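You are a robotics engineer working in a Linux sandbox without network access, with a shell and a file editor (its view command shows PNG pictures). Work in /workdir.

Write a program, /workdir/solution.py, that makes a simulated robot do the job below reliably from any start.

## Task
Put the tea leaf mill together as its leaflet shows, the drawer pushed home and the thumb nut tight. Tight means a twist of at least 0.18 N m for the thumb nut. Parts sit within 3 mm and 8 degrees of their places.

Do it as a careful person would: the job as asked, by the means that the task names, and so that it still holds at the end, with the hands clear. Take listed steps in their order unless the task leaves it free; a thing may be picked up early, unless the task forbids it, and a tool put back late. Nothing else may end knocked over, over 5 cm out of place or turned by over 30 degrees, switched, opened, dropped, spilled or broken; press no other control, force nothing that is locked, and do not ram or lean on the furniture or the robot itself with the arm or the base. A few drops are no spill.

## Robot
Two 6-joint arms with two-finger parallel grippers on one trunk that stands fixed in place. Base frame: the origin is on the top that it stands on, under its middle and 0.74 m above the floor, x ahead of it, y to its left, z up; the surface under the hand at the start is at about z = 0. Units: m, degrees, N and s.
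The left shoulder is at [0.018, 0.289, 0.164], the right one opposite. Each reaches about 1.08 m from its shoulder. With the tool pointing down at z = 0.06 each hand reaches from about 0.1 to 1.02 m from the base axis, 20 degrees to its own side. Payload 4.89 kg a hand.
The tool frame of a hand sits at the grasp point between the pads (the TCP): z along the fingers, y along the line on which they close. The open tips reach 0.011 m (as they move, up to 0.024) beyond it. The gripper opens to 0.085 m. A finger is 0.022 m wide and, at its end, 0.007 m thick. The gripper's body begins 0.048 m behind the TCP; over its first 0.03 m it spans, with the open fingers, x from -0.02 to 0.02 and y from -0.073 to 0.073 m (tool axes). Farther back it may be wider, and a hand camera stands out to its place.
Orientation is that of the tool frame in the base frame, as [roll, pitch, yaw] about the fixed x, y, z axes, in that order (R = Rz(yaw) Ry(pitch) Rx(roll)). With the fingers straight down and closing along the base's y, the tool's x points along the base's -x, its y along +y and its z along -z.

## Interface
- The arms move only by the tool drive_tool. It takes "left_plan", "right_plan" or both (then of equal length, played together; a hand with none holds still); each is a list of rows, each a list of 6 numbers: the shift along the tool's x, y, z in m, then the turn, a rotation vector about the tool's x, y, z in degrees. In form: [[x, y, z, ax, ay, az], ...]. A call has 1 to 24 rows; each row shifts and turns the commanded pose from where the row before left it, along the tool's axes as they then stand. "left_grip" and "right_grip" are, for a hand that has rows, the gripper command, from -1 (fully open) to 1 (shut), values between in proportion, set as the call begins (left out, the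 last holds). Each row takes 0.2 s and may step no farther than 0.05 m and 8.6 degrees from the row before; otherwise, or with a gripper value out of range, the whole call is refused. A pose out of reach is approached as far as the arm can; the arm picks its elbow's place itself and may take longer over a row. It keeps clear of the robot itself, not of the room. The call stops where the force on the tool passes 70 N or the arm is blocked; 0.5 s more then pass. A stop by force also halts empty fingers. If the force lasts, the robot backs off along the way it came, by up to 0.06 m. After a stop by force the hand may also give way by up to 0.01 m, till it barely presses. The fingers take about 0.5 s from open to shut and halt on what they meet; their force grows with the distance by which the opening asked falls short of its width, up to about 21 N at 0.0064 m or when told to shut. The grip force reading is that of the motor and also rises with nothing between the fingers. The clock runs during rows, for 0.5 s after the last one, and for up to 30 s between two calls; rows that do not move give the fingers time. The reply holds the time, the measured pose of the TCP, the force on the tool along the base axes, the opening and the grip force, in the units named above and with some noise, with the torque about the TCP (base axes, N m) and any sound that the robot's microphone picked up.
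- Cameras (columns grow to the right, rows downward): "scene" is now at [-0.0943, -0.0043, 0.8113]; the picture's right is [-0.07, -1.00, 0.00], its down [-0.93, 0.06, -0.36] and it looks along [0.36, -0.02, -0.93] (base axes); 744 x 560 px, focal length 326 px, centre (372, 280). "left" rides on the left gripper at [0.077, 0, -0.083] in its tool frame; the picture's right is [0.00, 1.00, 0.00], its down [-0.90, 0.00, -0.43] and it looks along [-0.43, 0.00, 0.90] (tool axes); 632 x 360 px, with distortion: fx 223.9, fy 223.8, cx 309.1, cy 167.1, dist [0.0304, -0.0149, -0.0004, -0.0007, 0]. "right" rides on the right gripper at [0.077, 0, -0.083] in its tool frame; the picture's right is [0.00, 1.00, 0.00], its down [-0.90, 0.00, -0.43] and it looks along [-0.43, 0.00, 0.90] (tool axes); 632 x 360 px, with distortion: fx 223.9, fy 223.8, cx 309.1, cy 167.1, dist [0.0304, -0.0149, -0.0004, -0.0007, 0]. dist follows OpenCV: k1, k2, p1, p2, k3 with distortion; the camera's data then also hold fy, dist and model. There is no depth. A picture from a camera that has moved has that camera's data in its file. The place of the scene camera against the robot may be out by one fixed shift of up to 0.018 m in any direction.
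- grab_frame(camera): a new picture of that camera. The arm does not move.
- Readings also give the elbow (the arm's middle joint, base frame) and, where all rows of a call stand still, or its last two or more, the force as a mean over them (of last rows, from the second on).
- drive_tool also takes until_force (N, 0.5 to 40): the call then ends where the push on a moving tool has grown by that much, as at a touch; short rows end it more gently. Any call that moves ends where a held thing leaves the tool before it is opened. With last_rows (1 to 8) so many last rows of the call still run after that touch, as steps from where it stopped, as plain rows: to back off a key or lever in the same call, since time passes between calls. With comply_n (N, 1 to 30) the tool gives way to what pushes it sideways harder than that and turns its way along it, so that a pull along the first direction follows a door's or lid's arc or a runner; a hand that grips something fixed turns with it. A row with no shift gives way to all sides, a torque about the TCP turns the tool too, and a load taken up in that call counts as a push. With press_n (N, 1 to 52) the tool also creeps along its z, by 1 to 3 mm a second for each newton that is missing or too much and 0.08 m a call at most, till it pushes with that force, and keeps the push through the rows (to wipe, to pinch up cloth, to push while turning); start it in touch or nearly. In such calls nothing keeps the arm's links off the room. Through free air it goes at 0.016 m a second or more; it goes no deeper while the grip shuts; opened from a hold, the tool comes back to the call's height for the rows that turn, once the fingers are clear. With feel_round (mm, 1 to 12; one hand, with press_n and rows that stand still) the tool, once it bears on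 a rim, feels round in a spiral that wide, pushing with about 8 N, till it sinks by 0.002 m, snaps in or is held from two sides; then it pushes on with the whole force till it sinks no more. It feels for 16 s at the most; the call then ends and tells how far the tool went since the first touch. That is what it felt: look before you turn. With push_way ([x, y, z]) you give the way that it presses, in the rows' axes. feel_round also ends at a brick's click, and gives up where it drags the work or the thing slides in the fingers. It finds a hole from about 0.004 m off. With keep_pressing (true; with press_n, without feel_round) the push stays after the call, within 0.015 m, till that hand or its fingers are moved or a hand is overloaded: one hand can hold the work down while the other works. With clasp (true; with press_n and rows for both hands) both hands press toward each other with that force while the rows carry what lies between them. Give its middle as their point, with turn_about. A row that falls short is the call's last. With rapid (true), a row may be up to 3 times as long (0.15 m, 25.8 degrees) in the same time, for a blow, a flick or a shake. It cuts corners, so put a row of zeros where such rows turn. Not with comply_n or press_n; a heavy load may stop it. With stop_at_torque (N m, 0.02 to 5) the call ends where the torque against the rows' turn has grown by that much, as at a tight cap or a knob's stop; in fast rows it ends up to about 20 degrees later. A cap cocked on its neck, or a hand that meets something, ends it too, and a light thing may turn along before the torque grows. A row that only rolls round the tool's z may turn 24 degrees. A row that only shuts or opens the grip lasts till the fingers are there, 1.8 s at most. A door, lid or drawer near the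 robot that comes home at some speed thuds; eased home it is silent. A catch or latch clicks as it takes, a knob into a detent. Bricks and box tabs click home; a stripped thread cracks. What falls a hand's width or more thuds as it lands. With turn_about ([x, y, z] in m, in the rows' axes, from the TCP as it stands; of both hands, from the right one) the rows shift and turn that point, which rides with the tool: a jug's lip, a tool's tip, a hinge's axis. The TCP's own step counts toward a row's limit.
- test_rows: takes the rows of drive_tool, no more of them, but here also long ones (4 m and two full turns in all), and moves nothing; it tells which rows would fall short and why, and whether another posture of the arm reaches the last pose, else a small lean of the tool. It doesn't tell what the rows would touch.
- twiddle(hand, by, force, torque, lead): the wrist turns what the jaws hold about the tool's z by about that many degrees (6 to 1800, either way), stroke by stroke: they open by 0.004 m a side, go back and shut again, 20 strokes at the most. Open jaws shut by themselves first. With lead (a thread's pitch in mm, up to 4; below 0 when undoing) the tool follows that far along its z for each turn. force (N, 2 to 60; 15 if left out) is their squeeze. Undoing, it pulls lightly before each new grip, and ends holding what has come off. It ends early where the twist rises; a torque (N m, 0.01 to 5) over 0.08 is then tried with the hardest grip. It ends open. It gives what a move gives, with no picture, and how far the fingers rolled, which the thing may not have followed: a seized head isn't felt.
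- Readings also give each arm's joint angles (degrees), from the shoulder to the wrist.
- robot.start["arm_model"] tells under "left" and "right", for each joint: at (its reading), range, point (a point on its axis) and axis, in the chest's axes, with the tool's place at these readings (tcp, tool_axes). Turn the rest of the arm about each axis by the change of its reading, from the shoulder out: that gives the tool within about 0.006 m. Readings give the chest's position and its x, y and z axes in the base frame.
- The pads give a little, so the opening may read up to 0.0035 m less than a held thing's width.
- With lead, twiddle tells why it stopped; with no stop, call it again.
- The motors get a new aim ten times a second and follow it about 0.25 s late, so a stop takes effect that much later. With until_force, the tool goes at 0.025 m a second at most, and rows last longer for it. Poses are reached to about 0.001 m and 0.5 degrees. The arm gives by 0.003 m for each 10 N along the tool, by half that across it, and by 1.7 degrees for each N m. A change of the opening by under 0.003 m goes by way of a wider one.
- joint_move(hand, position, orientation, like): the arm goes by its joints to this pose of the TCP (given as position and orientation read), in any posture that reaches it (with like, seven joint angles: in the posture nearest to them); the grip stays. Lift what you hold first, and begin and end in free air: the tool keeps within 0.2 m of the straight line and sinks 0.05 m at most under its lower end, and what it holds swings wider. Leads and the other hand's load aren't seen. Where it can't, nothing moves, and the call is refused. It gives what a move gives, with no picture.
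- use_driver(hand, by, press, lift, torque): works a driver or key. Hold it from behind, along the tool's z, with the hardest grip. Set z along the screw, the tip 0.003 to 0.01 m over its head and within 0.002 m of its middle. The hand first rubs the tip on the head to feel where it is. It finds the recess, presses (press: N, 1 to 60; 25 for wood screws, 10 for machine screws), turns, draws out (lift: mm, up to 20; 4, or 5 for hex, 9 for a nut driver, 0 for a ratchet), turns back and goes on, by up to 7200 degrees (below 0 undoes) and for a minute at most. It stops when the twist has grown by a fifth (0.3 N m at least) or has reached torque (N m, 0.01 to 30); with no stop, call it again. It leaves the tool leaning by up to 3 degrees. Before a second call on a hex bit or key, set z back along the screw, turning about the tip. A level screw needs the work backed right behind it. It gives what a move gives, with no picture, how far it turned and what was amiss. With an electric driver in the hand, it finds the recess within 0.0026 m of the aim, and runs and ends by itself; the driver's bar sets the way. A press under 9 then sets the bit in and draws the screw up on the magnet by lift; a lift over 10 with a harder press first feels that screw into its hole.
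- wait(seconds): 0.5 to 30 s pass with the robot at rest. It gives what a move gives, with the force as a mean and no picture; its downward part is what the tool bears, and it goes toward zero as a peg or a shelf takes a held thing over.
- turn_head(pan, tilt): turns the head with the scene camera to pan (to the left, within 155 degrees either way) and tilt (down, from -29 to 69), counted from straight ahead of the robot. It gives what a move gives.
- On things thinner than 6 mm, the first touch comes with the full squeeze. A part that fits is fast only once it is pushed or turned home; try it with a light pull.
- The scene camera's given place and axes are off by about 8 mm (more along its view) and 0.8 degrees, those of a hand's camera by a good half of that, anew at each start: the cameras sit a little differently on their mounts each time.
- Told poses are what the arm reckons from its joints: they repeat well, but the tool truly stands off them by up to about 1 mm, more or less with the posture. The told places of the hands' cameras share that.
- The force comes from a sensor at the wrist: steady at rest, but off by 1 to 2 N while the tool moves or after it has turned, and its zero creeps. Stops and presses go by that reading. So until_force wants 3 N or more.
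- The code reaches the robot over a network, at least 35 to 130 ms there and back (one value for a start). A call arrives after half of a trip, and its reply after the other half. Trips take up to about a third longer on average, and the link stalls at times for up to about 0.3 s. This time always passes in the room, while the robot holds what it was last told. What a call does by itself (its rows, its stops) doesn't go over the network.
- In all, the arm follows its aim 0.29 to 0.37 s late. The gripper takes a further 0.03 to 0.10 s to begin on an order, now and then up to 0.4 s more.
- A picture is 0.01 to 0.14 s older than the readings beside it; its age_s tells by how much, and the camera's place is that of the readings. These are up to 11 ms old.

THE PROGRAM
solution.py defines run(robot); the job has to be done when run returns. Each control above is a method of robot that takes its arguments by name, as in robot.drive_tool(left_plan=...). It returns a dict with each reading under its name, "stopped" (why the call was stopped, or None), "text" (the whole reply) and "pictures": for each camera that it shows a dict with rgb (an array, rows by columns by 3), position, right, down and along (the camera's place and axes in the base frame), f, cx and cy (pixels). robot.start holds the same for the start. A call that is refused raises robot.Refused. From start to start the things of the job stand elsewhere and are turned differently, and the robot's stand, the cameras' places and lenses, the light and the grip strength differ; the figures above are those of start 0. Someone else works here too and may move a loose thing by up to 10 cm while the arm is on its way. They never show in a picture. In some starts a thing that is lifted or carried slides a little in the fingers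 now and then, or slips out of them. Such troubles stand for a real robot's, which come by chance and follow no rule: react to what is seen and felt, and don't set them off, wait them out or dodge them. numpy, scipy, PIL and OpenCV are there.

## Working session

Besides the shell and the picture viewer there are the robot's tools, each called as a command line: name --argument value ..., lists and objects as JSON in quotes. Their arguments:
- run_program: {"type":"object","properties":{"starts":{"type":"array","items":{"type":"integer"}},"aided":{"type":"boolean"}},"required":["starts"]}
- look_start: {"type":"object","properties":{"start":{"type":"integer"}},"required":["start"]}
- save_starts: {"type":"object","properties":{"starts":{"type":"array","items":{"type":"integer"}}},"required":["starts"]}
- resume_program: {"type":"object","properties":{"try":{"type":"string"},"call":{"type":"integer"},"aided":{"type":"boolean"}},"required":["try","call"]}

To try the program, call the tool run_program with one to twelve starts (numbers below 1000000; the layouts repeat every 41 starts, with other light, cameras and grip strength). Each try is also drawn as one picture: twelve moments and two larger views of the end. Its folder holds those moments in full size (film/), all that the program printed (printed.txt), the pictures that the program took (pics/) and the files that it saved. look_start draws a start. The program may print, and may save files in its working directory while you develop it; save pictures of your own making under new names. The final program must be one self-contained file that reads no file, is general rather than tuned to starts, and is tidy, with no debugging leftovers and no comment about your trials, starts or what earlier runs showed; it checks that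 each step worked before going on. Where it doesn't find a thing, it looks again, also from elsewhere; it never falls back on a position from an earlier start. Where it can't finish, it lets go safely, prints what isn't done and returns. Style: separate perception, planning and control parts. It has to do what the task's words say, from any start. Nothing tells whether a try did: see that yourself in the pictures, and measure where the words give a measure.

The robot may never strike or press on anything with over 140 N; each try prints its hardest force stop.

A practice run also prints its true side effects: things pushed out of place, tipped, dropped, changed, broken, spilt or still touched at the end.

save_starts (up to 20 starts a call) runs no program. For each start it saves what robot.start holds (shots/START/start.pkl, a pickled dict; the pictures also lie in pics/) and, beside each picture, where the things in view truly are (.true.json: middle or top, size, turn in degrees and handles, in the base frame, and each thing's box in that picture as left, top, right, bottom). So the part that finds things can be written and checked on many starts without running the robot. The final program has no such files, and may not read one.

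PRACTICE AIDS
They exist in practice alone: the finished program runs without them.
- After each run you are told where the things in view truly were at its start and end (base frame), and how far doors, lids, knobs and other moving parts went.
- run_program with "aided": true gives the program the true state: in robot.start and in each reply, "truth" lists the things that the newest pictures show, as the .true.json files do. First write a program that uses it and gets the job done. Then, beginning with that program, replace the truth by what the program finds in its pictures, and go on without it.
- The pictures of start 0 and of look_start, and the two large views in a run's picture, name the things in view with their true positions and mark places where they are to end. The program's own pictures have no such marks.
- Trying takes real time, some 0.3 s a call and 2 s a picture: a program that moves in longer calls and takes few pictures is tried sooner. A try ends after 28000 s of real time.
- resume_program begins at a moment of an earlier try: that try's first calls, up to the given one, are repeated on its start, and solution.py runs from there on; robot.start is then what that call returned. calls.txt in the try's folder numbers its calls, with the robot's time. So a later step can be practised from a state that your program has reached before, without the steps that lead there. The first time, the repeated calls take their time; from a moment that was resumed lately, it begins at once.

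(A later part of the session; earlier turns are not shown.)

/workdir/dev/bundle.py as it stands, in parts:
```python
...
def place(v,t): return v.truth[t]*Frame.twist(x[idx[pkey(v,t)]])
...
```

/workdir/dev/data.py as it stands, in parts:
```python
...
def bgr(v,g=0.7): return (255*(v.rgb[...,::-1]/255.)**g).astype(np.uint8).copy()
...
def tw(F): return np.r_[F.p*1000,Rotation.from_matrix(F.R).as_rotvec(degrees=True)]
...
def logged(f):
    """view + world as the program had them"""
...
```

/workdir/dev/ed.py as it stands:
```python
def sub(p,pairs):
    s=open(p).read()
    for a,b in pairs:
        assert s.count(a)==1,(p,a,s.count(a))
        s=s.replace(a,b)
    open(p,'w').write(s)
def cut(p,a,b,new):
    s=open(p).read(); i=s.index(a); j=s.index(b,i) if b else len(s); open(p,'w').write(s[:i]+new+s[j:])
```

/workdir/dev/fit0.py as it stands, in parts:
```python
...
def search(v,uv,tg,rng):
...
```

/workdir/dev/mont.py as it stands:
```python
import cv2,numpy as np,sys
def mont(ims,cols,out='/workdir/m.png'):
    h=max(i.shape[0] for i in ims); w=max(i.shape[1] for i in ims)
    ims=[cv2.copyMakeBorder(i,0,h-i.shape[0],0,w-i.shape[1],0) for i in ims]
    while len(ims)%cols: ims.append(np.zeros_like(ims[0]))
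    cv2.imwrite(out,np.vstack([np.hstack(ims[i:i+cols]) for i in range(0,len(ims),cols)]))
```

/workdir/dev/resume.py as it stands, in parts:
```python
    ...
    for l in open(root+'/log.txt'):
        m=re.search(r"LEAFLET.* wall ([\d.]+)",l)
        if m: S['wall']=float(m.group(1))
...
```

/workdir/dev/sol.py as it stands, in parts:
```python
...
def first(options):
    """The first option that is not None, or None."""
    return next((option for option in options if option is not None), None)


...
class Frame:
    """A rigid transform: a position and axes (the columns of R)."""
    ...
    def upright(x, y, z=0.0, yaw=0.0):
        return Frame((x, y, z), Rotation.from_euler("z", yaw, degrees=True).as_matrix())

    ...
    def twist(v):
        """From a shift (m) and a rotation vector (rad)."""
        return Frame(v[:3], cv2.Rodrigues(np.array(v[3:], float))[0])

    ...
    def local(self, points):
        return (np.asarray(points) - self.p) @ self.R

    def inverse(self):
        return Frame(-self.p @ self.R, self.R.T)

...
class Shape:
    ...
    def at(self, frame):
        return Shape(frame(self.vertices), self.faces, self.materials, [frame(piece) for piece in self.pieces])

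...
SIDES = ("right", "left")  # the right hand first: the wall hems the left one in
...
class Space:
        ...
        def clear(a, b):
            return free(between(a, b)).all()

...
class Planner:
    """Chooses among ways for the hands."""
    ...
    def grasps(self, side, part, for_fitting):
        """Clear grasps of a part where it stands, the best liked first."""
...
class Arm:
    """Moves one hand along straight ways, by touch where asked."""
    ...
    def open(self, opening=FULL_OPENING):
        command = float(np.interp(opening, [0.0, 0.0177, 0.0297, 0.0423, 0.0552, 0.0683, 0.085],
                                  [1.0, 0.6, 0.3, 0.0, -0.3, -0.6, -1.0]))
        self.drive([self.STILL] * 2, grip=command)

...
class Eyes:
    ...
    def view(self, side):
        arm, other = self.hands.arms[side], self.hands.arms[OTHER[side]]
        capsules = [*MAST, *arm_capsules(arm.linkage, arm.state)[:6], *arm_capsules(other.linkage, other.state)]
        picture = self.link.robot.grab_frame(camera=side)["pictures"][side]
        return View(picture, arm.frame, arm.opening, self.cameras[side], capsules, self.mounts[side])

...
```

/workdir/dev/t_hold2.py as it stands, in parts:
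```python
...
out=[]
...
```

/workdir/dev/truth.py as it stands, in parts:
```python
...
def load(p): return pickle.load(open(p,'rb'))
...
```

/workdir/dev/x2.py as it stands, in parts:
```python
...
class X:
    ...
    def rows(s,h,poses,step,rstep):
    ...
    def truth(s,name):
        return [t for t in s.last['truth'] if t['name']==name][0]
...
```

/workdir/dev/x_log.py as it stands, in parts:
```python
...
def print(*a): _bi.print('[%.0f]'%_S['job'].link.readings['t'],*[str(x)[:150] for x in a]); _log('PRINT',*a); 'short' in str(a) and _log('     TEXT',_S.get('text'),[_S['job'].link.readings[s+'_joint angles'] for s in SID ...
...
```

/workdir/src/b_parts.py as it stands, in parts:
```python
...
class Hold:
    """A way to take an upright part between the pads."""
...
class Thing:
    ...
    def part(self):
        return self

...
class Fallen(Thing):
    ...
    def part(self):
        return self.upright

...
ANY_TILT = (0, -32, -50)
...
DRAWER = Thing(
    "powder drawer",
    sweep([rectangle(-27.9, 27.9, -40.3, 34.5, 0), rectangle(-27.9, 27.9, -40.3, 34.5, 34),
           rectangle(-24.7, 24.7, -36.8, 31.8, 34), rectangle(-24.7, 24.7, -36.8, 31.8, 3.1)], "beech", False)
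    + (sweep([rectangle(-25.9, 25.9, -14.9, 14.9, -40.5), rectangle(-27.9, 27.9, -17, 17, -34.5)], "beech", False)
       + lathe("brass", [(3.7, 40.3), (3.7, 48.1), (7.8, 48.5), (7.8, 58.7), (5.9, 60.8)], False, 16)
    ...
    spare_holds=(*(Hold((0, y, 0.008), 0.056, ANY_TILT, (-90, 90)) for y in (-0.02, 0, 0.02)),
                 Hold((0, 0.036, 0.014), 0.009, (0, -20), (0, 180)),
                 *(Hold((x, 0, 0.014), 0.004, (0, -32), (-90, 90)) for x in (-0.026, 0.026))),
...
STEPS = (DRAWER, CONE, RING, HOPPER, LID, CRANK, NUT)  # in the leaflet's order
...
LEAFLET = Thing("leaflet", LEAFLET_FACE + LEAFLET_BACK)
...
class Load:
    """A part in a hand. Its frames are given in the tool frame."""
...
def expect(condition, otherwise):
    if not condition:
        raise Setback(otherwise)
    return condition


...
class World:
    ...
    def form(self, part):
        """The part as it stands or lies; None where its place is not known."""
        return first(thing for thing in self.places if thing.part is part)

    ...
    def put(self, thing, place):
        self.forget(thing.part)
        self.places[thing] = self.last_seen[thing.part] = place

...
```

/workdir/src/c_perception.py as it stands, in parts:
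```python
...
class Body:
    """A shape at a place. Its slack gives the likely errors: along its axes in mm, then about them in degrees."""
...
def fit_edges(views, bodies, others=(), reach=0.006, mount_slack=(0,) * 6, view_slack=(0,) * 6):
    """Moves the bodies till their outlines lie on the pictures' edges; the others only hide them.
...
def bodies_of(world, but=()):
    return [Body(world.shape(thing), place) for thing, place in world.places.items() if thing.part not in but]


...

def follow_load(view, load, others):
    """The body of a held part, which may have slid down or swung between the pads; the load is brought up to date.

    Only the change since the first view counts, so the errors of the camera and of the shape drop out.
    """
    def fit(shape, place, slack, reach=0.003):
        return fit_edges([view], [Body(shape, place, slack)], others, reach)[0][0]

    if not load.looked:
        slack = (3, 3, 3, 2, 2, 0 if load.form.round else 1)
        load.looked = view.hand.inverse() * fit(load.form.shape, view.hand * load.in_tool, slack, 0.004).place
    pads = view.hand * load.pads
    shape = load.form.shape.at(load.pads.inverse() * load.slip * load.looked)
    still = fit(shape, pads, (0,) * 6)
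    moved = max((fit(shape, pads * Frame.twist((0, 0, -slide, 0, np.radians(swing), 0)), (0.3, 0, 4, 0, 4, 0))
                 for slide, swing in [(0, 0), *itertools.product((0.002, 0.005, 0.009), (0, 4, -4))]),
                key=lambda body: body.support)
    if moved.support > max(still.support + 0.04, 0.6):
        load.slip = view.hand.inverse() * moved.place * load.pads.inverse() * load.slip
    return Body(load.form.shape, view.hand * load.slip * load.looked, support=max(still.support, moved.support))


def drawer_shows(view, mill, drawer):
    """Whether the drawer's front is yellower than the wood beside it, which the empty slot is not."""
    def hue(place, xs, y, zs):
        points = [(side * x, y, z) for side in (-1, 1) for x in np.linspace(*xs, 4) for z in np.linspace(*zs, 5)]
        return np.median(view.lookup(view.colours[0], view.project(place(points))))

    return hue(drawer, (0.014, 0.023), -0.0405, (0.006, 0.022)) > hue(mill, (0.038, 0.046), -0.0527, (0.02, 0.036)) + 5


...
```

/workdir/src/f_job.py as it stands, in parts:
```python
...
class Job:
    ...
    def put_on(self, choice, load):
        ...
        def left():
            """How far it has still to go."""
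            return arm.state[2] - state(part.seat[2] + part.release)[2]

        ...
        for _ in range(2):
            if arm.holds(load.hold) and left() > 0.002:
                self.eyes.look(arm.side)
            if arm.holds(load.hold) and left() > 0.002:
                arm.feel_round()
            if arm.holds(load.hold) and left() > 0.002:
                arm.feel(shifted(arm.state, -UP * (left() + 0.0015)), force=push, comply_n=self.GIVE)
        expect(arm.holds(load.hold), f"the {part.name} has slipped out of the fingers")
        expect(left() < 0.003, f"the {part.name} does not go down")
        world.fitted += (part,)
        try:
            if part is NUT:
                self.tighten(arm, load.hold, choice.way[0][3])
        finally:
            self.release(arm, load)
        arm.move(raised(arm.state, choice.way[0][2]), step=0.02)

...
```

```bash
cd /workdir && export OMP_NUM_THREADS=1; python3 - <<'E'
import sys; sys.path.insert(0,'dev')
from ed import *
cut('src/c_perception.py',"def follow_load(","def drawer_shows(",'''def follow_load(view, load, others):
    """The body of a held part, which may have slid down and swung between the pads; the load is brought up to date.

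    Only the change since the first view counts, so the errors of the camera and of the shape drop out.
    """
    def fit(shape, place, slack, reach=0.003):
        return fit_edges([view], [Body(shape, place, slack)], others, reach)[0][0]

    def drop(body):
        return -pads.local(body.place.p)[Z]

    if not load.looked:
        slack = (3, 3, 3, 2, 2, 0 if load.form.round else 1)
        load.looked = view.hand.inverse() * fit(load.form.shape, view.hand * load.in_tool, slack, 0.004).place
    pads = view.hand * load.pads
    shape = load.form.shape.at(load.pads.inverse() * load.slip * load.looked)
    still = fit(shape, pads, (0,) * 6)
    if still.support < 0.65:
        moved = max((fit(shape, pads * Frame.twist((0, 0, -slide, 0, np.radians(swing), 0)), (0.3, 0, 4, 0, 4, 0))
                     for slide, swing in itertools.product((0.001, 0.003, 0.005, 0.009), (0, 4, -4))),
                    key=lambda body: body.support - 15 * abs(drop(body)))
        if drop(moved) > 0.0013 and moved.support > max(still.support + 0.12, 0.58):
            load.slip = view.hand.inverse() * moved.place * load.pads.inverse() * load.slip
    return Body(load.form.shape, view.hand * load.slip * load.looked, support=still.support)


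''')
E
python3 dev/build.py; cat > dev/t_hold4.py <<'E'
"""follow_load in sequence on logged views"""
from data import *
import sys
for r in sys.argv[1:]:
    ld=None; rows=[]
    def flush():
        if rows and max(max(abs(x[0]-x[1]),abs(x[0]),abs(x[1]),abs(x[2]-x[3])/2) for x in rows)>1.5: print(r[5:],name,v0,' '.join('%.1f/%.1f:%d/%.0f'%x for x in rows),flush=True)
        rows.clear()
    for f in sorted(glob.glob(r+'/v*.pkl')):
        d=load(f)
        if not d['load']: continue
        v,W=logged(f); form=v.load.form; part=form.part; others=bodies_of(W)
        if d['load'][4] is None:
            flush(); ld=Load(form,v.load.hold,v.load.taken); first=None; name=part.name.split()[-1]; v0=f[-7:-4]
        if ld is None: continue
        follow_load(v,ld,others)
        if part not in v.inview or form is not part: continue
        th=v.raw[part]; P=v.hand*ld.taken; e=(np.array(th['centre'])-P(part.middle))*1e3
        if first is None: first=v.hand.R.T@e; continue
        e=e-v.hand.R@first; Q=v.hand*ld.in_tool
        rows.append((e[2],(Q(part.middle)-P(part.middle))[2]*1e3,th['tilt'],Q.lean))
    flush()
E
(python3 dev/t_hold4.py runs/037_* runs/032_start1[2-6] > /tmp/a.txt 2>&1 &); time python3 dev/t_hold4.py runs/038_* runs/032_start1[7-9] runs/032_start2* runs/032_start[68]; sleep 20; cat /tmp/a.txt
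```

```text
038_start31 drawer 014 0.8/0.0:1/0 0.2/0.0:1/0 0.4/0.0:4/4 1.0/0.0:4/4 0.6/0.0:4/5 -190.6/0.0:0/7 -14.9/-5.8:0/4 -23.7/-5.8:0/0 -40.9/-19.6:0/3 -37.0/-19.6:0/4
038_start37 drawer 014 -2.9/-4.3:3/3
038_start37 cone 027 -2.8/-2.2:3/3 -2.4/-2.2:1/0
038_start37 ring 037 -1.5/0.0:4/0 -2.1/0.0:5/0
038_start37 crank 065 -0.1/0.0:1/0 -0.2/0.0:5/5 2.0/0.0:4/5 2.5/0.0:4/5
038_start39 crank 078 -4.0/0.0:5/0 -3.6/0.0:0/5 -3.2/0.0:1/5 -3.1/0.0:1/6
032_start17 drawer 011 0.8/0.0:1/0 -1.1/0.0:2/0 -1.0/0.0:0/2 -1.0/0.0:0/2 -0.9/-2.0:0/0
032_start17 crank 054 -3.7/0.0:4/0 -3.2/0.0:4/0
032_start2 drawer 014 0.3/0.0:0/0 0.1/0.0:0/0 0.4/0.0:2/2 0.0/0.0:2/2 -0.1/-1.5:2/1
037_start22 drawer 025 -3.7/-2.5:4/4 13.8/-2.5:26/1 14.4/-2.5:26/1 14.1/-2.5:26/2 14.0/-2.5:26/2 14.8/-2.5:26/1 14.3/-2.5:27/1 14.7/-2.5:26/1
037_start22 nut 108 -2.8/-2.4:180/2 -2.3/-2.4:179/1
037_start23 nut 075 -3.3/-2.9:1/2 -3.2/-2.9:1/0 -2.6/-2.9:1/0
037_start24 drawer 014 0.8/-1.2:2/0
037_start25 drawer 014 0.8/0.0:0/0 17.4/0.0:27/0 18.6/0.0:29/0 18.9/0.0:30/0
037_start25 ring 038 0.6/0.0:9/9 -0.0/0.0:9/9 0.5/0.0:6/10
037_start28 ring 030 -4.3/-3.7:4/2 -3.5/-3.8:1/0
037_start34 drawer 014 -4.0/-3.3:7/4 -3.8/-3.2:1/2 -3.9/-3.3:1/2 -6.1/-6.3:7/5
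037_start34 ring 040 0.4/0.0:1/0 0.2/0.0:0/0 0.8/0.0:6/0
037_start34 crank 063 -1.5/0.0:2/0 -1.5/0.0:0/2
037_start38 drawer 026 0.3/0.0:0/0 -1.9/-3.3:5/3 -2.1/-3.3:2/0 -2.5/-3.3:2/0 -2.0/-3.3:2/0
037_start38 nut 065 -0.3/0.0:0/0 -0.6/0.0:0/0 -0.5/0.0:4/1
037_start6 drawer 014 -5.1/-4.7:7/2 -8.5/-9.1:12/6 -8.6/-9.0:6/0
032_start12 drawer 014 -1.4/-2.1:4/3 -1.2/-2.1:1/0 -1.7/-2.1:1/0 -1.3/-2.1:1/0
032_start12 hopper 035 -0.2/0.0:0/0 0.2/0.0:0/0 -2.9/0.0:1/1 -3.1/0.0:0/1
032_start13 drawer 021 0.1/0.0:0/0 0.3/-1.4:2/4 -0.4/-1.4:3/5 -0.1/-1.4:2/4
032_start13 hopper 042 -1.8/0.0:2/0 -1.7/0.0:3/2
032_start15 drawer 030 -2.5/-2.5:4/3 -1.6/-2.5:1/0 -2.3/-2.5:1/0 -2.3/-2.5:1/0
032_start15 ring 051 -0.3/0.0:6/0 -0.7/0.0:7/0
032_start15 hopper 057 -2.7/-2.9:0/0 -2.8/-2.9:0/0
real	0m44.846s
user	0m43.265s
sys	0m0.671s
```

```bash
cd /workdir && export OMP_NUM_THREADS=1; python3 - <<'E'
import sys; sys.path.insert(0,'dev')
from ed import *
cut('src/c_perception.py',"    if still.support < 0.65:","    return Body(load.form.shape, view.hand * load.slip",'''    if still.support < 0.65:
        moves = [fit(shape, pads * Frame.twist((0, 0, -slide, 0, np.radians(swing), 0)), (0.3, 0, 4, 0, 4, 0))
                 for slide, swing in itertools.product((0.001, 0.003, 0.005, 0.009), (0, 4, -4))]
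        moves = [body for body in moves if drop(body) > 0.0015 and body.support > max(still.support + 0.14, 0.55)]
        if moves:
            moved = max(moves, key=lambda body: body.support - 15 * drop(body))
            load.slip = view.hand.inverse() * moved.place * load.pads.inverse() * load.slip
''')
E
python3 dev/build.py; (python3 dev/t_hold4.py runs/037_* runs/032_start1[2-6] > /tmp/a.txt 2>&1 &); time python3 dev/t_hold4.py runs/038_* runs/032_start1[7-9] runs/032_start2* runs/032_start[68]; sleep 25; cat /tmp/a.txt
```

```text
038_start31 drawer 014 0.8/0.0:1/0 0.2/0.0:1/0 0.4/0.0:4/4 1.0/0.0:4/4 0.6/-5.0:4/12 -190.6/-4.9:0/14 -14.9/-4.9:0/14 -23.7/-22.3:0/1 -40.9/-34.9:0/2 -37.0/-43.0:0/3
038_start37 drawer 014 -2.9/-4.3:3/3
038_start37 cone 027 -2.8/-2.2:3/3 -2.4/-2.2:1/0
038_start37 ring 037 -1.5/0.0:4/0 -2.1/0.0:5/0
038_start37 crank 065 -0.1/0.0:1/0 -0.2/0.0:5/5 2.0/0.0:4/5 2.5/0.0:4/5
038_start39 crank 078 -4.0/-9.9:5/5 -3.6/-9.8:0/0 -3.2/-9.8:1/1 -3.1/-9.8:1/1
032_start17 drawer 011 0.8/0.0:1/0 -1.1/-1.9:2/0 -1.0/-1.9:0/2 -1.0/-1.9:0/2 -0.9/-1.9:0/2
032_start17 crank 054 -3.7/0.0:4/0 -3.2/0.0:4/0
032_start2 drawer 014 0.3/0.0:0/0 0.1/0.0:0/0 0.4/0.0:2/2 0.0/0.0:2/2 -0.1/-1.5:2/1
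032_start6 drawer 014 0.5/0.0:1/0 0.3/0.0:1/0 0.5/0.0:1/1 0.6/-2.0:1/1
037_start22 drawer 025 -3.7/-2.5:4/4 13.8/-2.5:26/1 14.4/-2.5:26/1 14.1/-2.5:26/2 14.0/-2.5:26/2 14.8/-2.5:26/1 14.3/-2.5:27/1 14.7/-2.5:26/1
037_start22 nut 108 -2.8/-2.4:180/2 -2.3/-2.4:179/1
037_start23 nut 075 -3.3/-2.9:1/2 -3.2/-2.9:1/0 -2.6/-2.9:1/0
037_start24 drawer 014 0.8/-1.2:2/0
037_start25 drawer 014 0.8/0.0:0/0 17.4/0.0:27/0 18.6/0.0:29/0 18.9/0.0:30/0
037_start25 ring 028 0.7/0.0:3/3 0.6/0.0:3/3 0.3/0.0:5/3 1.4/-4.7:0/1 1.1/-4.7:5/3 1.1/-4.7:1/1
037_start25 ring 038 0.6/0.0:9/9 -0.0/0.0:9/9 0.5/0.0:6/10
037_start28 ring 030 -4.3/-3.7:4/2 -3.5/-3.8:1/0
037_start34 drawer 014 -4.0/-8.6:7/6 -3.8/-8.5:1/0 -3.9/-8.5:1/0 -6.1/-8.6:7/3
037_start34 ring 040 0.4/0.0:1/0 0.2/0.0:0/0 0.8/0.0:6/0
037_start34 crank 063 -1.5/0.0:2/0 -1.5/0.0:0/2
037_start38 drawer 026 0.3/0.0:0/0 -1.9/-3.3:5/3 -2.1/-3.3:2/0 -2.5/-3.3:2/0 -2.0/-3.3:2/0
037_start38 nut 065 -0.3/0.0:0/0 -0.6/0.0:0/0 -0.5/0.0:4/1
037_start6 drawer 014 -5.1/-4.7:7/2 -8.5/-9.1:12/6 -8.6/-9.0:6/0
032_start12 drawer 014 -1.4/-2.2:4/3 -1.2/-2.2:1/0 -1.7/-2.2:1/0 -1.3/-2.2:1/0
032_start12 hopper 035 -0.2/0.0:0/0 0.2/0.0:0/0 -2.9/-5.1:1/8 -3.1/-5.1:0/8
032_start13 drawer 021 0.1/-1.4:0/2 0.3/-1.4:2/4 -0.4/-1.4:3/5 -0.1/-1.4:2/5
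032_start13 hopper 042 -1.8/-2.2:2/3 -1.7/-2.2:3/5
032_start15 drawer 030 -2.5/-2.5:4/3 -1.6/-2.5:1/0 -2.3/-2.5:1/0 -2.3/-2.5:1/0
032_start15 ring 051 -0.3/0.0:6/0 -0.7/0.0:7/0
032_start15 hopper 057 -2.7/-2.9:0/0 -2.8/-2.9:0/0
032_start16 drawer 019 0.1/0.0:1/0 -0.3/0.0:2/2 0.1/0.0:1/1 0.5/-2.6:1/0
real	0m48.335s
user	0m47.260s
sys	0m0.507s
```

```bash
cd /workdir && export OMP_NUM_THREADS=1; python3 - <<'E'
import sys; sys.path.insert(0,'dev')
from ed import *
cut('src/c_perception.py',"    if still.support < 0.65:","    return Body(load.form.shape, view.hand * load.slip",'''    if still.support < 0.65:
        moved = max((fit(shape, pads * Frame.twist((0, 0, -slide, 0, np.radians(swing), 0)), (0.3, 0, 4, 0, 4, 0))
                     for slide, swing in itertools.product((0.001, 0.003, 0.005, 0.009), (0, 4, -4))),
                    key=lambda body: body.support - 15 * abs(drop(body)))
        if drop(moved) > 0.0013 and moved.support > max(still.support + 0.12, 0.58):
            load.slip = view.hand.inverse() * moved.place * load.pads.inverse() * load.slip
''')
sub('src/f_job.py',[("expect(left() < 0.003, f","expect(left() < part.leeway, f")])
E
python3 dev/build.py; python3 dev/lg.py 038_start25 0 400 220 drawer | head -120
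```

```text
>> survey
#2 t1.6 r 4 rows  [512.6 -227.0 440.5 -0.1 0.3] F [-1.0 -0.7 -0.4] o 0.0851
#4 t3.5 l 5 rows  [519.3 211.9 439.9 -0.0 -0.1] F [0.4 -0.4 -0.6] o 0.0851
#6 t5.3 l 5 rows  [379.9 250.0 490.7 0.0 19.9] F [0.4 -0.8 0.2] o 0.0851
v001 #9 t7.3 r 5 rows  [380.2 -249.7 489.5 -0.2 20.1] F [-1.2 -1.0 0.9] o 0.0851
v002 #12 t9.7 l 7 rows  [335.6 250.7 489.7 0.1 -19.8] F [0.4 -0.1 -0.8] o 0.0851
v003 #15 t12.1 r 7 rows  [335.7 -250.0 490.8 0.1 -19.9] F [1.3 -0.1 -0.3] o 0.0851
v004 LEAFLET [476.4 -93.2 0.0 0.0 0.0 -2.0] [6.9 -0.3 0.0 0.0 0.0 -0.0] wall 0.6013800920688787 [[-0.057 -0.596] [0.734 0.605]]
shown: drawer c0.94 s0.67 v1.0 e[-0.7 1.6] y-179.2
shown: drawer c0.94 s0.71 v1.0 e[-4.3 -2.7] y2.1
shown:
shown:
>> calibrate right
#18 t18.6 r 8 rows  [306.0 -158.2 246.4 -41.9 -19.1] F [1.9 -2.4 -0.1] o 0.0851
v005 shown:
#21 t23.6 r 14 rows  [216.9 -191.0 263.2 47.9 19.2] F [-3.0 0.5 0.7] o 0.0851
v006 shown: drawer c0.96 s0.82 v1.0 e[-0.4 -1.0] y-0.2
#24 t28.6 r 15 rows  [359.5 -207.1 219.9 -42.1 -44.2] F [2.9 -0.4 -1.3] o 0.0851
v007 shown: drawer c0.97 s0.86 v0.6 e[1.8 3.1] y0.2
#27 t32.8 r 14 rows  [319.1 -15.8 241.4 -112.3 31.1] F [1.5 -4.4 0.6] o 0.0851
v008 shown:
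MOUNT [-2.0 1.9 -1.1 -0.1 -0.1 -0.2]
shown:
shown: drawer c0.97 s0.77 v1.0 e[1.6 0.2] y-1.1
shown: drawer c0.98 s0.82 v0.5 e[0.6 -1.1] y0.4
shown:
>> find_front
front 2 [ 1:0.8/0.10 2:0.8/0.42  0:1.8/0.07]
front 2 [ 1:0.8/0.10 2:0.8/0.42  0:1.8/0.07]
front 2 [ 1:0.8/0.10 2:0.8/0.42  0:1.8/0.07]
>> turn_mill right [280.0 -124.0 225.0 -77.0 0.0] score 0.014
#30 t47.7 r 16 rows  [280.9 -124.8 225.2 3.4 -0.3] F [-0.5 0.0 0.1] o 0.0851
#31 t49.2 r 2 rows {grip: 0.27} [280.8 -124.9 225.1 3.4 -0.3] F [-0.5 -0.2 -0.5] o 0.0307
v009 shown: drawer c0.99 s0.97 v0.3 e[-4.1 -4.2] y-179.5
#33 t52.7 r 12 rows {uf: 5.0} [280.0 -124.4 172.2 3.4 0.1] F [0.0 -0.3 0.7] o 0.0307
#34 t54.5 r 3 rows {grip: 1.0} [280.0 -124.6 172.3 3.3 0.1] F [0.3 -1.7 0.9] o 0.0067
#36 t60.1 r 24 rows  [286.9 -122.9 171.9 -18.6 -0.1] F [-0.4 2.9 0.7] o 0.0067
#38 t65.8 r 24 rows  [288.5 -124.1 172.0 -40.4 0.2] F [-0.2 1.2 0.9] o 0.0067
#40 t71.4 r 24 rows  [287.8 -123.7 172.3 -62.5 -0.3] F [2.3 0.9 0.0] o 0.0067
#42 t75.7 r 17 rows  [281.7 -124.3 172.6 -76.9 0.2] F [4.4 -0.6 0.2] o 0.0067
#43 t77.0 r 2 rows {grip: 0.27} [280.5 -125.0 173.6 -76.9 0.6] F [2.4 -2.8 1.9] o 0.0307
#45 t78.6 r 4 rows  [280.9 -125.7 224.8 -76.9 0.6] F [2.4 -3.4 1.2] o 0.0307
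v010 shown:
>> find_front
front None []
#48 t82.5 r 13 rows  [154.5 -152.6 239.0 13.2 29.0] F [-1.3 -1.1 1.7] o 0.0307
v011 shown: drawer c0.93 s0.76 v0.9 e[1.0 0.4] y-0.5
front 0 [0:2.1/1.20]
front 0 [0:2.1/1.20]
front 0 [0:2.1/1.20]
>> take right [97.0 171.0 40.0 -38.0 -20.0] score 0.007 drawer
#51 t90.0 l 10 rows  [339.1 509.8 700.1 45.1 0.1] F [-0.1 -1.9 -0.8] o 0.0851
#53 t92.9 r 10 rows  [117.0 156.8 225.4 -38.1 -20.0] F [2.8 -1.9 0.0] o 0.0307
#54 t94.0 r 2 rows {grip: 0.34} [117.0 156.6 225.4 -38.1 -20.1] F [3.1 -1.4 -0.2] o 0.0275
v012 shown: drawer c0.80 s0.75 v1.0 e[-2.8 -4.7] y-179.5
PRINT Setback: the powder drawer has moved
>> take right [98.0 169.0 40.0 -40.0 -20.0] score 0.015 drawer
#57 t96.9 r 2 rows  [116.1 153.4 225.0 -39.1 -20.1] F [2.7 -1.3 0.3] o 0.0275
#58 t98.0 r 2 rows {grip: 0.34} [116.1 153.5 225.2 -39.1 -20.1] F [2.7 -1.3 0.4] o 0.0275
v013 shown: drawer c0.94 s0.87 v1.0 e[1.1 0.3] y0.4
PRINT Setback: the powder drawer has moved
>> take right [102.0 175.0 40.0 -40.0 -20.0] score 0.015 drawer
#61 t102.1 r 2 rows  [121.0 159.6 225.4 -40.0 -19.7] F [2.5 -1.2 0.3] o 0.0275
#62 t103.2 r 2 rows {grip: 0.34} [120.9 159.5 225.3 -40.0 -19.7] F [2.4 -1.1 0.4] o 0.0275
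v014 shown: drawer c0.95 s0.86 v1.0 e[1.4 0.4] y0.3
#64 t109.1 r 24 rows {uf: 5.0} [120.5 160.0 104.7 -39.6 -20.3] F [1.2 -0.3 -0.2] o 0.0275
#65 t111.0 r 6 rows {uf: 5.0} [115.7 163.3 87.9 -39.6 -19.7] F [0.0 -1.0 0.9] o 0.0275
v015 shown: drawer c0.86 s0.66 v1.0 e[3.0 -5.1] y-179.4
PRINT Setback: the powder drawer has moved
#67 t113.5 r 6 rows {uf: 12} [115.0 138.5 87.8 -39.7 -19.6] F [-0.9 1.2 -1.5] o 0.0275
#68 t115.7 l 7 rows {uf: 12} [314.9 509.3 699.7 45.0 -0.2] F [0.1 0.1 0.1] o 0.0851
>> turn_mill right [281.0 -124.0 225.0 -67.0 0.0] score 0.014
#70 t118.9 r 10 rows  [281.5 -125.0 223.6 13.1 -0.1] F [-3.3 3.1 -1.1] o 0.0275
#71 t120.0 r 2 rows {grip: 0.27} [281.5 -125.0 223.6 13.1 -0.1] F [-3.7 2.8 -1.3] o 0.0307
v016 shown:
#73 t123.5 r 12 rows {uf: 5.0} [282.0 -124.3 172.9 13.1 -0.4] F [0.3 -0.8 0.5] o 0.0307
#74 t125.1 r 3 rows {grip: 1.0} [281.9 -124.0 173.1 13.1 0.1] F [-0.1 0.4 0.2] o 0.0067
#76 t130.7 r 24 rows  [290.0 -121.8 171.9 -8.1 -0.3] F [-2.0 4.4 0.2] o 0.0067
#78 t136.3 r 24 rows  [289.4 -123.4 171.9 -30.5 -0.1] F [1.2 2.0 0.5] o 0.0067
#80 t142.0 r 24 rows  [289.8 -123.8 172.2 -52.2 0.0] F [0.3 2.1 0.9] o 0.0067
#82 t146.3 r 17 rows  [282.2 -124.1 172.7 -66.8 0.1] F [5.4 -0.9 -0.5] o 0.0067
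#83 t147.6 r 2 rows {grip: 0.27} [281.1 -124.3 173.7 -66.8 0.5] F [2.3 -3.2 0.9] o 0.0307
#85 t149.2 r 4 rows  [281.0 -124.4 225.2 -66.8 0.5] F [2.0 -2.4 1.6] o 0.0307
v017 shown:
>> find_front
front None []
#88 t151.7 r 5 rows  [231.0 -3.5 239.3 -66.9 28.8] F [1.2 -4.1 2.2] o 0.0307
v018 shown:
front 0 [0:2.0/1.57]
front 0 [0:2.0/1.57]
front 0 [0:2.0/1.57]
PRINT Setback: the powder drawer cannot be reached where it seems to be
>> seek powder drawer
#91 t159.8 r 24 rows  [46.9 93.4 325.4 116.3 -17.9] F [-1.4 1.8 -1.2] o 0.0307
#93 t161.2 r 3 rows  [30.8 101.3 332.6 131.6 -22.1] F [-0.9 1.6 -2.2] o 0.0307
#95 t163.7 r 8 rows  [1.2 250.7 247.1 180.0 -27.1] F [-2.4 2.7 -2.1] o 0.0307
v019 shown: drawer c0.78 s0.76 v1.0 e[0.3 -1.4] y179.0
PRINT Setback: the powder drawer cannot be reached where it seems to be
>> seek powder drawer
#98 t166.8 r 2 rows  [-6.3 258.7 247.0 180.0 -27.1] F [-2.0 2.2 -2.4] o 0.0307
v020 shown: drawer c0.79 s0.74 v1.0 e[0.8 -1.4] y179.4
PRINT Setback: the powder drawer cannot be reached where it seems to be
>> seek powder drawer
#101 t169.9 r 1 rows  [-5.2 258.5 248.1 179.9 -27.1] F [-2.6 2.6 -1.7] o 0.0307
v021 shown: drawer c0.90 s0.60 v1.0 e[3.0 -1.3] y-5.1
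PRINT Setback: the powder drawer cannot be reached where it seems to be
>> seek powder drawer
#104 t178.1 r 1 rows  [-4.1 259.1 247.0 179.9 -27.1] F [-2.6 2.0 -0.4] o 0.0307
v022 shown: drawer c0.84 s0.56 v1.0 e[3.1 -0.7] y-8.4
PRINT Setback: the powder drawer cannot be reached where it seems to be
PRINT Not done: powder drawer burr cone burr ring copper hopper hopper lid mill crank thumb nut
calls 
```

```bash
cd /workdir && export OMP_NUM_THREADS=1; cat dev/truth.py | head -40; cat > dev/t_plan.py <<'E'
"""t_plan.py run vNNN part: plan a fetch with the part at its true place"""
from data import *
import sys,time,re
run,vn,name=sys.argv[1:4]
f=f'runs/{run}/{vn}.pkl'; v,W=logged(f); part=[p for p in STEPS if name in p.name][0]
W.wall=float(re.search(r'wall ([\d.]+)',open(f'runs/{run}/log.txt').read()).group(1))
W.put(part,v.truth[part]); print(tw(v.truth[part]).round(0))
l=type('L',(),{})(); l.readings=load(f)['last']
for W.caution in (0,0.008):
    P=Planner(W,{h:Arm(l,h,LINK[h]) for h in SIDES}); t=time.time()
    for n in ('direct','relay'):
        g=getattr(P,n)(part); print(W.caution,n,g and (g.choice.side,g.load.hold,g.choice.way[-1].round(3),round(g.choice.score,3),g.choice.rest.round(2)),'%.1fs'%(time.time()-t))
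    for side in SIDES: print(side,[(g.load.hold.point,g.choice.way[-1][3:].round().tolist(),round(g.choice.score,3)) for g in P.grasps(side,part,False) if g])
E
python3 dev/t_plan.py 038_start25 v019 drawer;python3 dev/t_plan.py 038_start25 v014 drawer
```

```text
from sol import *
import pickle,json
np.set_printoptions(suppress=True,precision=3,linewidth=200)
def load(p): return pickle.load(open(p,'rb'))
BYNAME={p.name:p for p in STEPS}; BYNAME['leaflet']=LEAFLET; BYNAME['leaf mill base']=MILL
def true_place(th):
    c=np.array(th['centre']); n=th['name']
    F=Frame.upright(c[0],c[1],th['foot_top_z'][0],th['yaw'])
    if n=='leaflet': return Frame.upright(c[0],c[1],0,th['yaw']+90)*Frame((-0.0965,0,0))
    if n=='powder drawer': return F*Frame((0,0.0105,0))
    if n=='mill crank': return F*Frame((-0.0365,0,0))
    return F
def true_world(things):
    w=World()
    for th in things: w.places[BYNAME[th['name']]]=true_place(th)
    return w
def shot_things(s):
    T={}
    for c in('scene','left','right'):
        for th in json.load(open(f'/workdir/shots/{s}/pics/000_{c}.true.json'))['things']: T[th['name']]=th
    return list(T.values())
EDGES={int(k):min((0.5,0.55,0.6,0.7),key=lambda e:abs(e-v)) for k,v in json.load(open('/workdir/dev/edges.json')).items()}; EDGES[18]=0.7
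def setup(s):
    d=load(f'/workdir/shots/{s}/start.pkl'); w=true_world(shot_things(s)); w.wall=EDGES[s]+0.02
    L={h:Linkage(d['arm_model'][h],np.array(d['chest position'])) for h in('left','right')}
    S={'left':np.array([0.68,0.29,0.45,0,0]),'right':np.array([0.68,-0.29,0.45,0,0])}
    return w,Planner(w,L,S.get),S
[ 74. 260.   0.   0.   0. -38.]
0 direct None 0.0s
0 relay None 0.6s
right []
left []
0.008 direct None 0.0s
0.008 relay None 0.6s
right []
left []
[122. 206.   0.   0.   0. -40.]
0 direct None 0.0s
0 relay ('right', Hold(point=(0, -0.02, 0.008), width=0.056, tilts=(0, -32, -50), yaws=(-90, 90)), array([  0.116,   0.199,   0.029,  50.   , -50.   ]), np.float64(-0.003), array([  0.53,  -0.01,   0.45, -30.  ,   0.  ])) 2.4s
right [((0, -0.02, 0.008), [50.0, -50.0], np.float64(-0.003)), ((0, 0, 0.008), [50.0, -50.0], np.float64(-0.003))]
left [((0, 0, 0.008), [-130.0, -32.0], np.float64(-0.005)), ((0, 0.036, 0.014), [-40.0, -20.0], np.float64(0.002)), ((0.026, 0, 0.014), [-130.0, -32.0], np.float64(-0.005))]
0.008 direct None 0.0s
0.008 relay None 6.8s
right [((0, -0.02, 0.008), [50.0, -50.0], np.float64(-0.01)), ((0, 0, 0.008), [50.0, -50.0], np.float64(-0.007))]
left []
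```

```bash
cd /workdir && export OMP_NUM_THREADS=1; rm -f m.png; python3 - <<'E'
import sys; sys.path.insert(0,'dev')
from data import *
ims=[bgr(logged(f'runs/038_start25/v0{n}.pkl')[0]) for n in (11,14,15,19)]
cv2.imwrite('m.png',np.vstack([np.hstack(ims[:2]),np.hstack(ims[2:])]))
E
```

```text
(no output)
```

View /workdir/m.png

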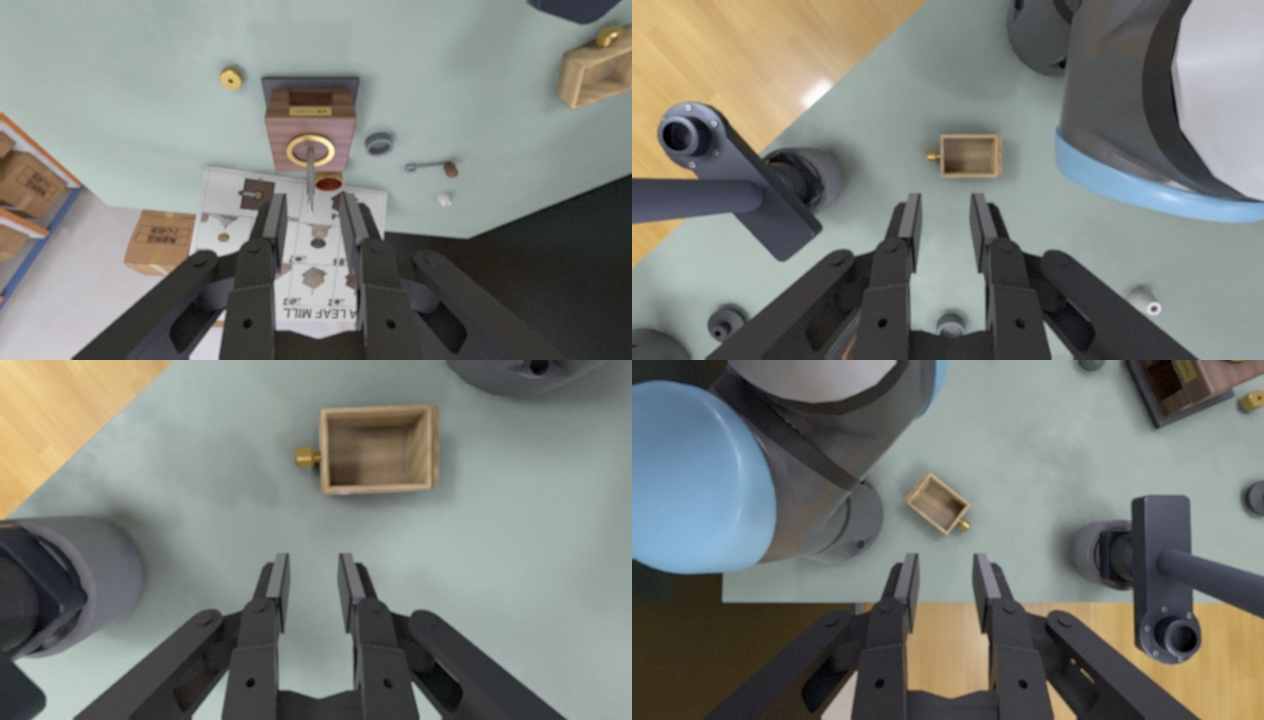

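```bash
cd /workdir && export OMP_NUM_THREADS=1; cat > dev/t_reach.py <<'E'
"""which drawer places near the arms' feet can be grasped at all"""
from data import *
import sys,time,re,sol
f='runs/038_start25/v019.pkl'; v,W=logged(f); W.wall=float(sys.argv[1]); part=DRAWER
for t in list(W.places):
    if t not in (LEAFLET,): del W.places[t]
l=type('L',(),{})(); l.readings=load('runs/038_start25/v001.pkl')['last']
for sy in map(int,sys.argv[2:]):
  for x in (0.04,0.07,0.10,0.13,0.16):
    row=[]
    for y in (0.14,0.18,0.22,0.26,0.30):
        s=''
        for yaw in range(0,360,45):
            W.put(part,Frame.upright(x,sy*y,0,yaw+7)); P=Planner(W,{h:Arm(l,h,LINK[h]) for h in SIDES})
            g=first(g for side in SIDES for g in P.grasps(side,part,False))
            s+='.' if g is None else g.choice.side[0] if g.load.hold.width>.02 else g.choice.side[0].upper()
        row.append(s)
    print(sy,x,' '.join(row),flush=True)
E
(python3 dev/t_reach.py 0.6 -1 > /tmp/a.txt &) ; time python3 dev/t_reach.py 0.6 1; sleep 5; cat /tmp/a.txt
```

```text
1 0.04 rrrrrrrr rrrrrrrr rrrrrrrr llRRRlR. l..ll..l
1 0.07 rrrrrrrr rrrrrrrr rrrRrrr. lrr.lrr. l..ll..l
1 0.1 rrrrrrrr rrrrrrrr rrrLrrrL lrr.lrr. lr..lr..
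1 0.13 rrrrrrrr rrrrrrrr rrrrrrrr rrrRrrrR rrr.rrr.
1 0.16 rrrrrrrr rrrrrrrr rrrrrrrr rrrrrrrr rrrRrrrR
-1 0.04 rrrrrrrr rrrrrrrr rrRrrrRr rrlrrrlr .r.l.r.l
-1 0.07 rrrrrrrr rrrrrrrr rrrrrrrr rrlrrrRr rLLrrLLr
-1 0.1 rrrrrrrr rrrrrrrr rrrrrrrr rrlrrrRr rLlrrLlr
-1 0.13 rrrrrrrr rrrrrrrr rrrrrrrr rrrrrrrr rLrrrLrr
-1 0.16 rrrrrrrr rrrrrrrr rrrrrrrr rRrrrRrr rlrrrlrr
real	0m48.017s
user	0m47.793s
sys	0m0.076s
```

```bash
cd /workdir && export OMP_NUM_THREADS=1; python3 - <<'E'
import sys; sys.path.insert(0,'dev')
from ed import *
sub('src/b_parts.py',[("Hold((0, 0.036, 0.014), 0.009, (0, -20), (0, 180)),","Hold((0, 0.036, 0.02), 0.009, ANY_TILT, (0, 180)),")])
E
python3 dev/build.py; (python3 dev/t_reach.py 0.6 -1 > /tmp/a.txt &) ; time python3 dev/t_reach.py 0.6 1; sleep 5; cat /tmp/a.txt;  python3 dev/t_plan.py 038_start25 v019 drawer
```

```text
1 0.04 rrrrrrrr rrrrrrrr rrrrrrrr llRRRlR. l.LllLLl
1 0.07 rrrrrrrr rrrrrrrr rrrRrrrR lrrLRrrR l.Lll.Ll
1 0.1 rrrrrrrr rrrrrrrr rrrRrrrR lrrRRrrR lrLRRrR.
1 0.13 rrrrrrrr rrrrrrrr rrrrrrrr rrrRrrrR rrrRrrrR
1 0.16 rrrrrrrr rrrrrrrr rrrrrrrr rrrrrrrr rrrRrrrR
-1 0.04 rrrrrrrr rrrrrrrr rrlrrrRr rrRrrrRr Lr.l.rRR
-1 0.07 rrrrrrrr rrrrrrrr rrrrrrrr rrRrrrRr rRLrrLRr
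-1 0.1 rrrrrrrr rrrrrrrr rrrrrrrr rrRrrrRr rRRrrRRr
-1 0.13 rrrrrrrr rrrrrrrr rrrrrrrr rrrrrrrr rRrrrRrr
-1 0.16 rrrrrrrr rrrrrrrr rrrrrrrr rRrrrRrr rRrrrRrr
[ 74. 260.   0.   0.   0. -38.]
0 direct None 0.0s
0 relay ('right', Hold(point=(0, 0.036, 0.02), width=0.009, tilts=(0, -32, -50), yaws=(0, 180)), array([  0.108,   0.28 ,   0.044, -38.   , -50.   ]), np.float64(-0.005), array([  0.53,  -0.01,   0.45, -30.  ,   0.  ])) 0.9s
right [((0, 0.036, 0.02), [-38.0, -50.0], np.float64(-0.005))]
left [((0, 0.036, 0.02), [-38.0, -50.0], np.float64(0.004))]
0.008 direct None 0.0s
0.008 relay ('right', Hold(point=(0, 0.036, 0.02), width=0.009, tilts=(0, -32, -50), yaws=(0, 180)), array([  0.108,   0.28 ,   0.044, -38.   , -50.   ]), np.float64(-0.011), array([  0.53,  -0.01,   0.45, -30.  ,   0.  ])) 0.9s
right [((0, 0.036, 0.02), [-38.0, -50.0], np.float64(-0.011))]
left []
real	0m46.127s
user	0m45.826s
sys	0m0.076s
```

```bash
cd /workdir && export OMP_NUM_THREADS=1; (timeout 570 python3 dev/mock.py 3f 16 21 > /tmp/a.txt 2>&1 &) ; time timeout 570 python3 dev/mock.py 3f 14 7; sleep 30; cat /tmp/a.txt
```

```text
14 t180 c68 cpu54/19 made-up copper hopper | turn r -25 | shove drawer | drawer:r relay t0 | !the powder drawer has moved | drawer:r relay t0 | cone:r rest-30 | !there is no clear way x8 | !Not done: burr cone, burr ring, copper hopper, hopper lid, mill crank, thumb nut
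7 t581 c215 cpu42/32 made-up hopper lid | made-up thumb nut | turn r -50 | shove drawer | !the powder drawer has moved | drawer:r relay t0 | turn r -25 | ring:r rest-30 | FALL hopper(X180) | !left the tool | seek hopper | hopper(X80):r relay t-65 rest-29 | hopper:r relay t27 rest-29
16 t92 c33 cpu25/21 turn r -50 | shove base | drawer:r relay t-32 | !there is no room round the mill x5 | !Not done: powder drawer, burr cone, burr ring, copper hopper, hopper lid, mill crank, thumb nut
21 t440 c169 cpu10/1 made-up thumb nut | turn r -25 | shove drawer | drawer:r relay t0 | !the powder drawer has moved | turn r 0 | drawer:r relay t0 | !left the tool | seek hopper
real	1m36.593s
user	1m35.064s
sys	0m1.329s
```

```bash
cd /workdir && export OMP_NUM_THREADS=1; cat dev/m_dbg.py dev/m_dbg2.py | head -70
```

```text
import mock,sol,sys
from mock import *
def why(self,form):
    W=self.world; part=form.part; print(nm(form),'at',W.places[form].p,W.places[form].yaw,'mill',W.places[MILL].p,W.places[MILL].yaw,'wall',W.wall,'leaflet',W.places[LEAFLET].p,[(nm(t),p.p[:2].round(2).tolist()) for t,p in W.places.items()])
    names=['slack','wall','mast','other','base','shoulder','upper','bulge','fore','table','links']+[t.name for t in W.everything() if t.part is not part]
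    for side in SIDES:
      for turn in (True,False):
        best=[]
        def approach(side,options):
            for g,l in options:
                g=self.linkages[side].unwound(g); way=np.array(from_above([backed_off(g,b) for b in(.07,.045,.02,0)],.14))
                G=max((self.space(side,gape(l.hold),None,rest).all_gaps(way,True,(part,)).min(0) for rest in self.rests(OTHER[side])),key=lambda G:G.min()); best.append((G.min(),names[G.argmin()],int(g[4]),int(g[3]),l.hold.width))
        self.approach=approach
        list((self.grasps if form is part else self.pinches)(side,form,turn))
        print(side,'direct' if turn else 'fetch',[(round(float(b[0])*1000,1),*b[1:]) for b in sorted(best)[::-1][:6]])
    print('at_seat',bool(self.at_seat(part))); raise SystemExit
_r=Planner.relay
def relay(self,part): return _r(self,part) or why(self,part)
Planner.relay=relay
try: one(int(sys.argv[2]),int(sys.argv[1].rstrip('f')),sys.argv[1][-1]=='f')
except SystemExit: pass
from mock import *
import mock
rl=Planner.relay
def relay(self,part):
    r=rl(self,part)
    if r is None:
        print({t.name:(p.p[:2]*1e3).round(0).tolist()+[round(p.yaw)] for t,p in self.world.places.items()},self.world.wall)
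        for h in SIDES: print(h,'fit grasps',len(list(self.grasps(h,part,True))),'spare',len(list(self.grasps(h,part,False))))
        print('fittable',self.fittable(part),'spots',len(self.free_spots(part))); sys.exit()
    return r
Planner.relay=relay
one(int(sys.argv[2]),int(sys.argv[1]))
```

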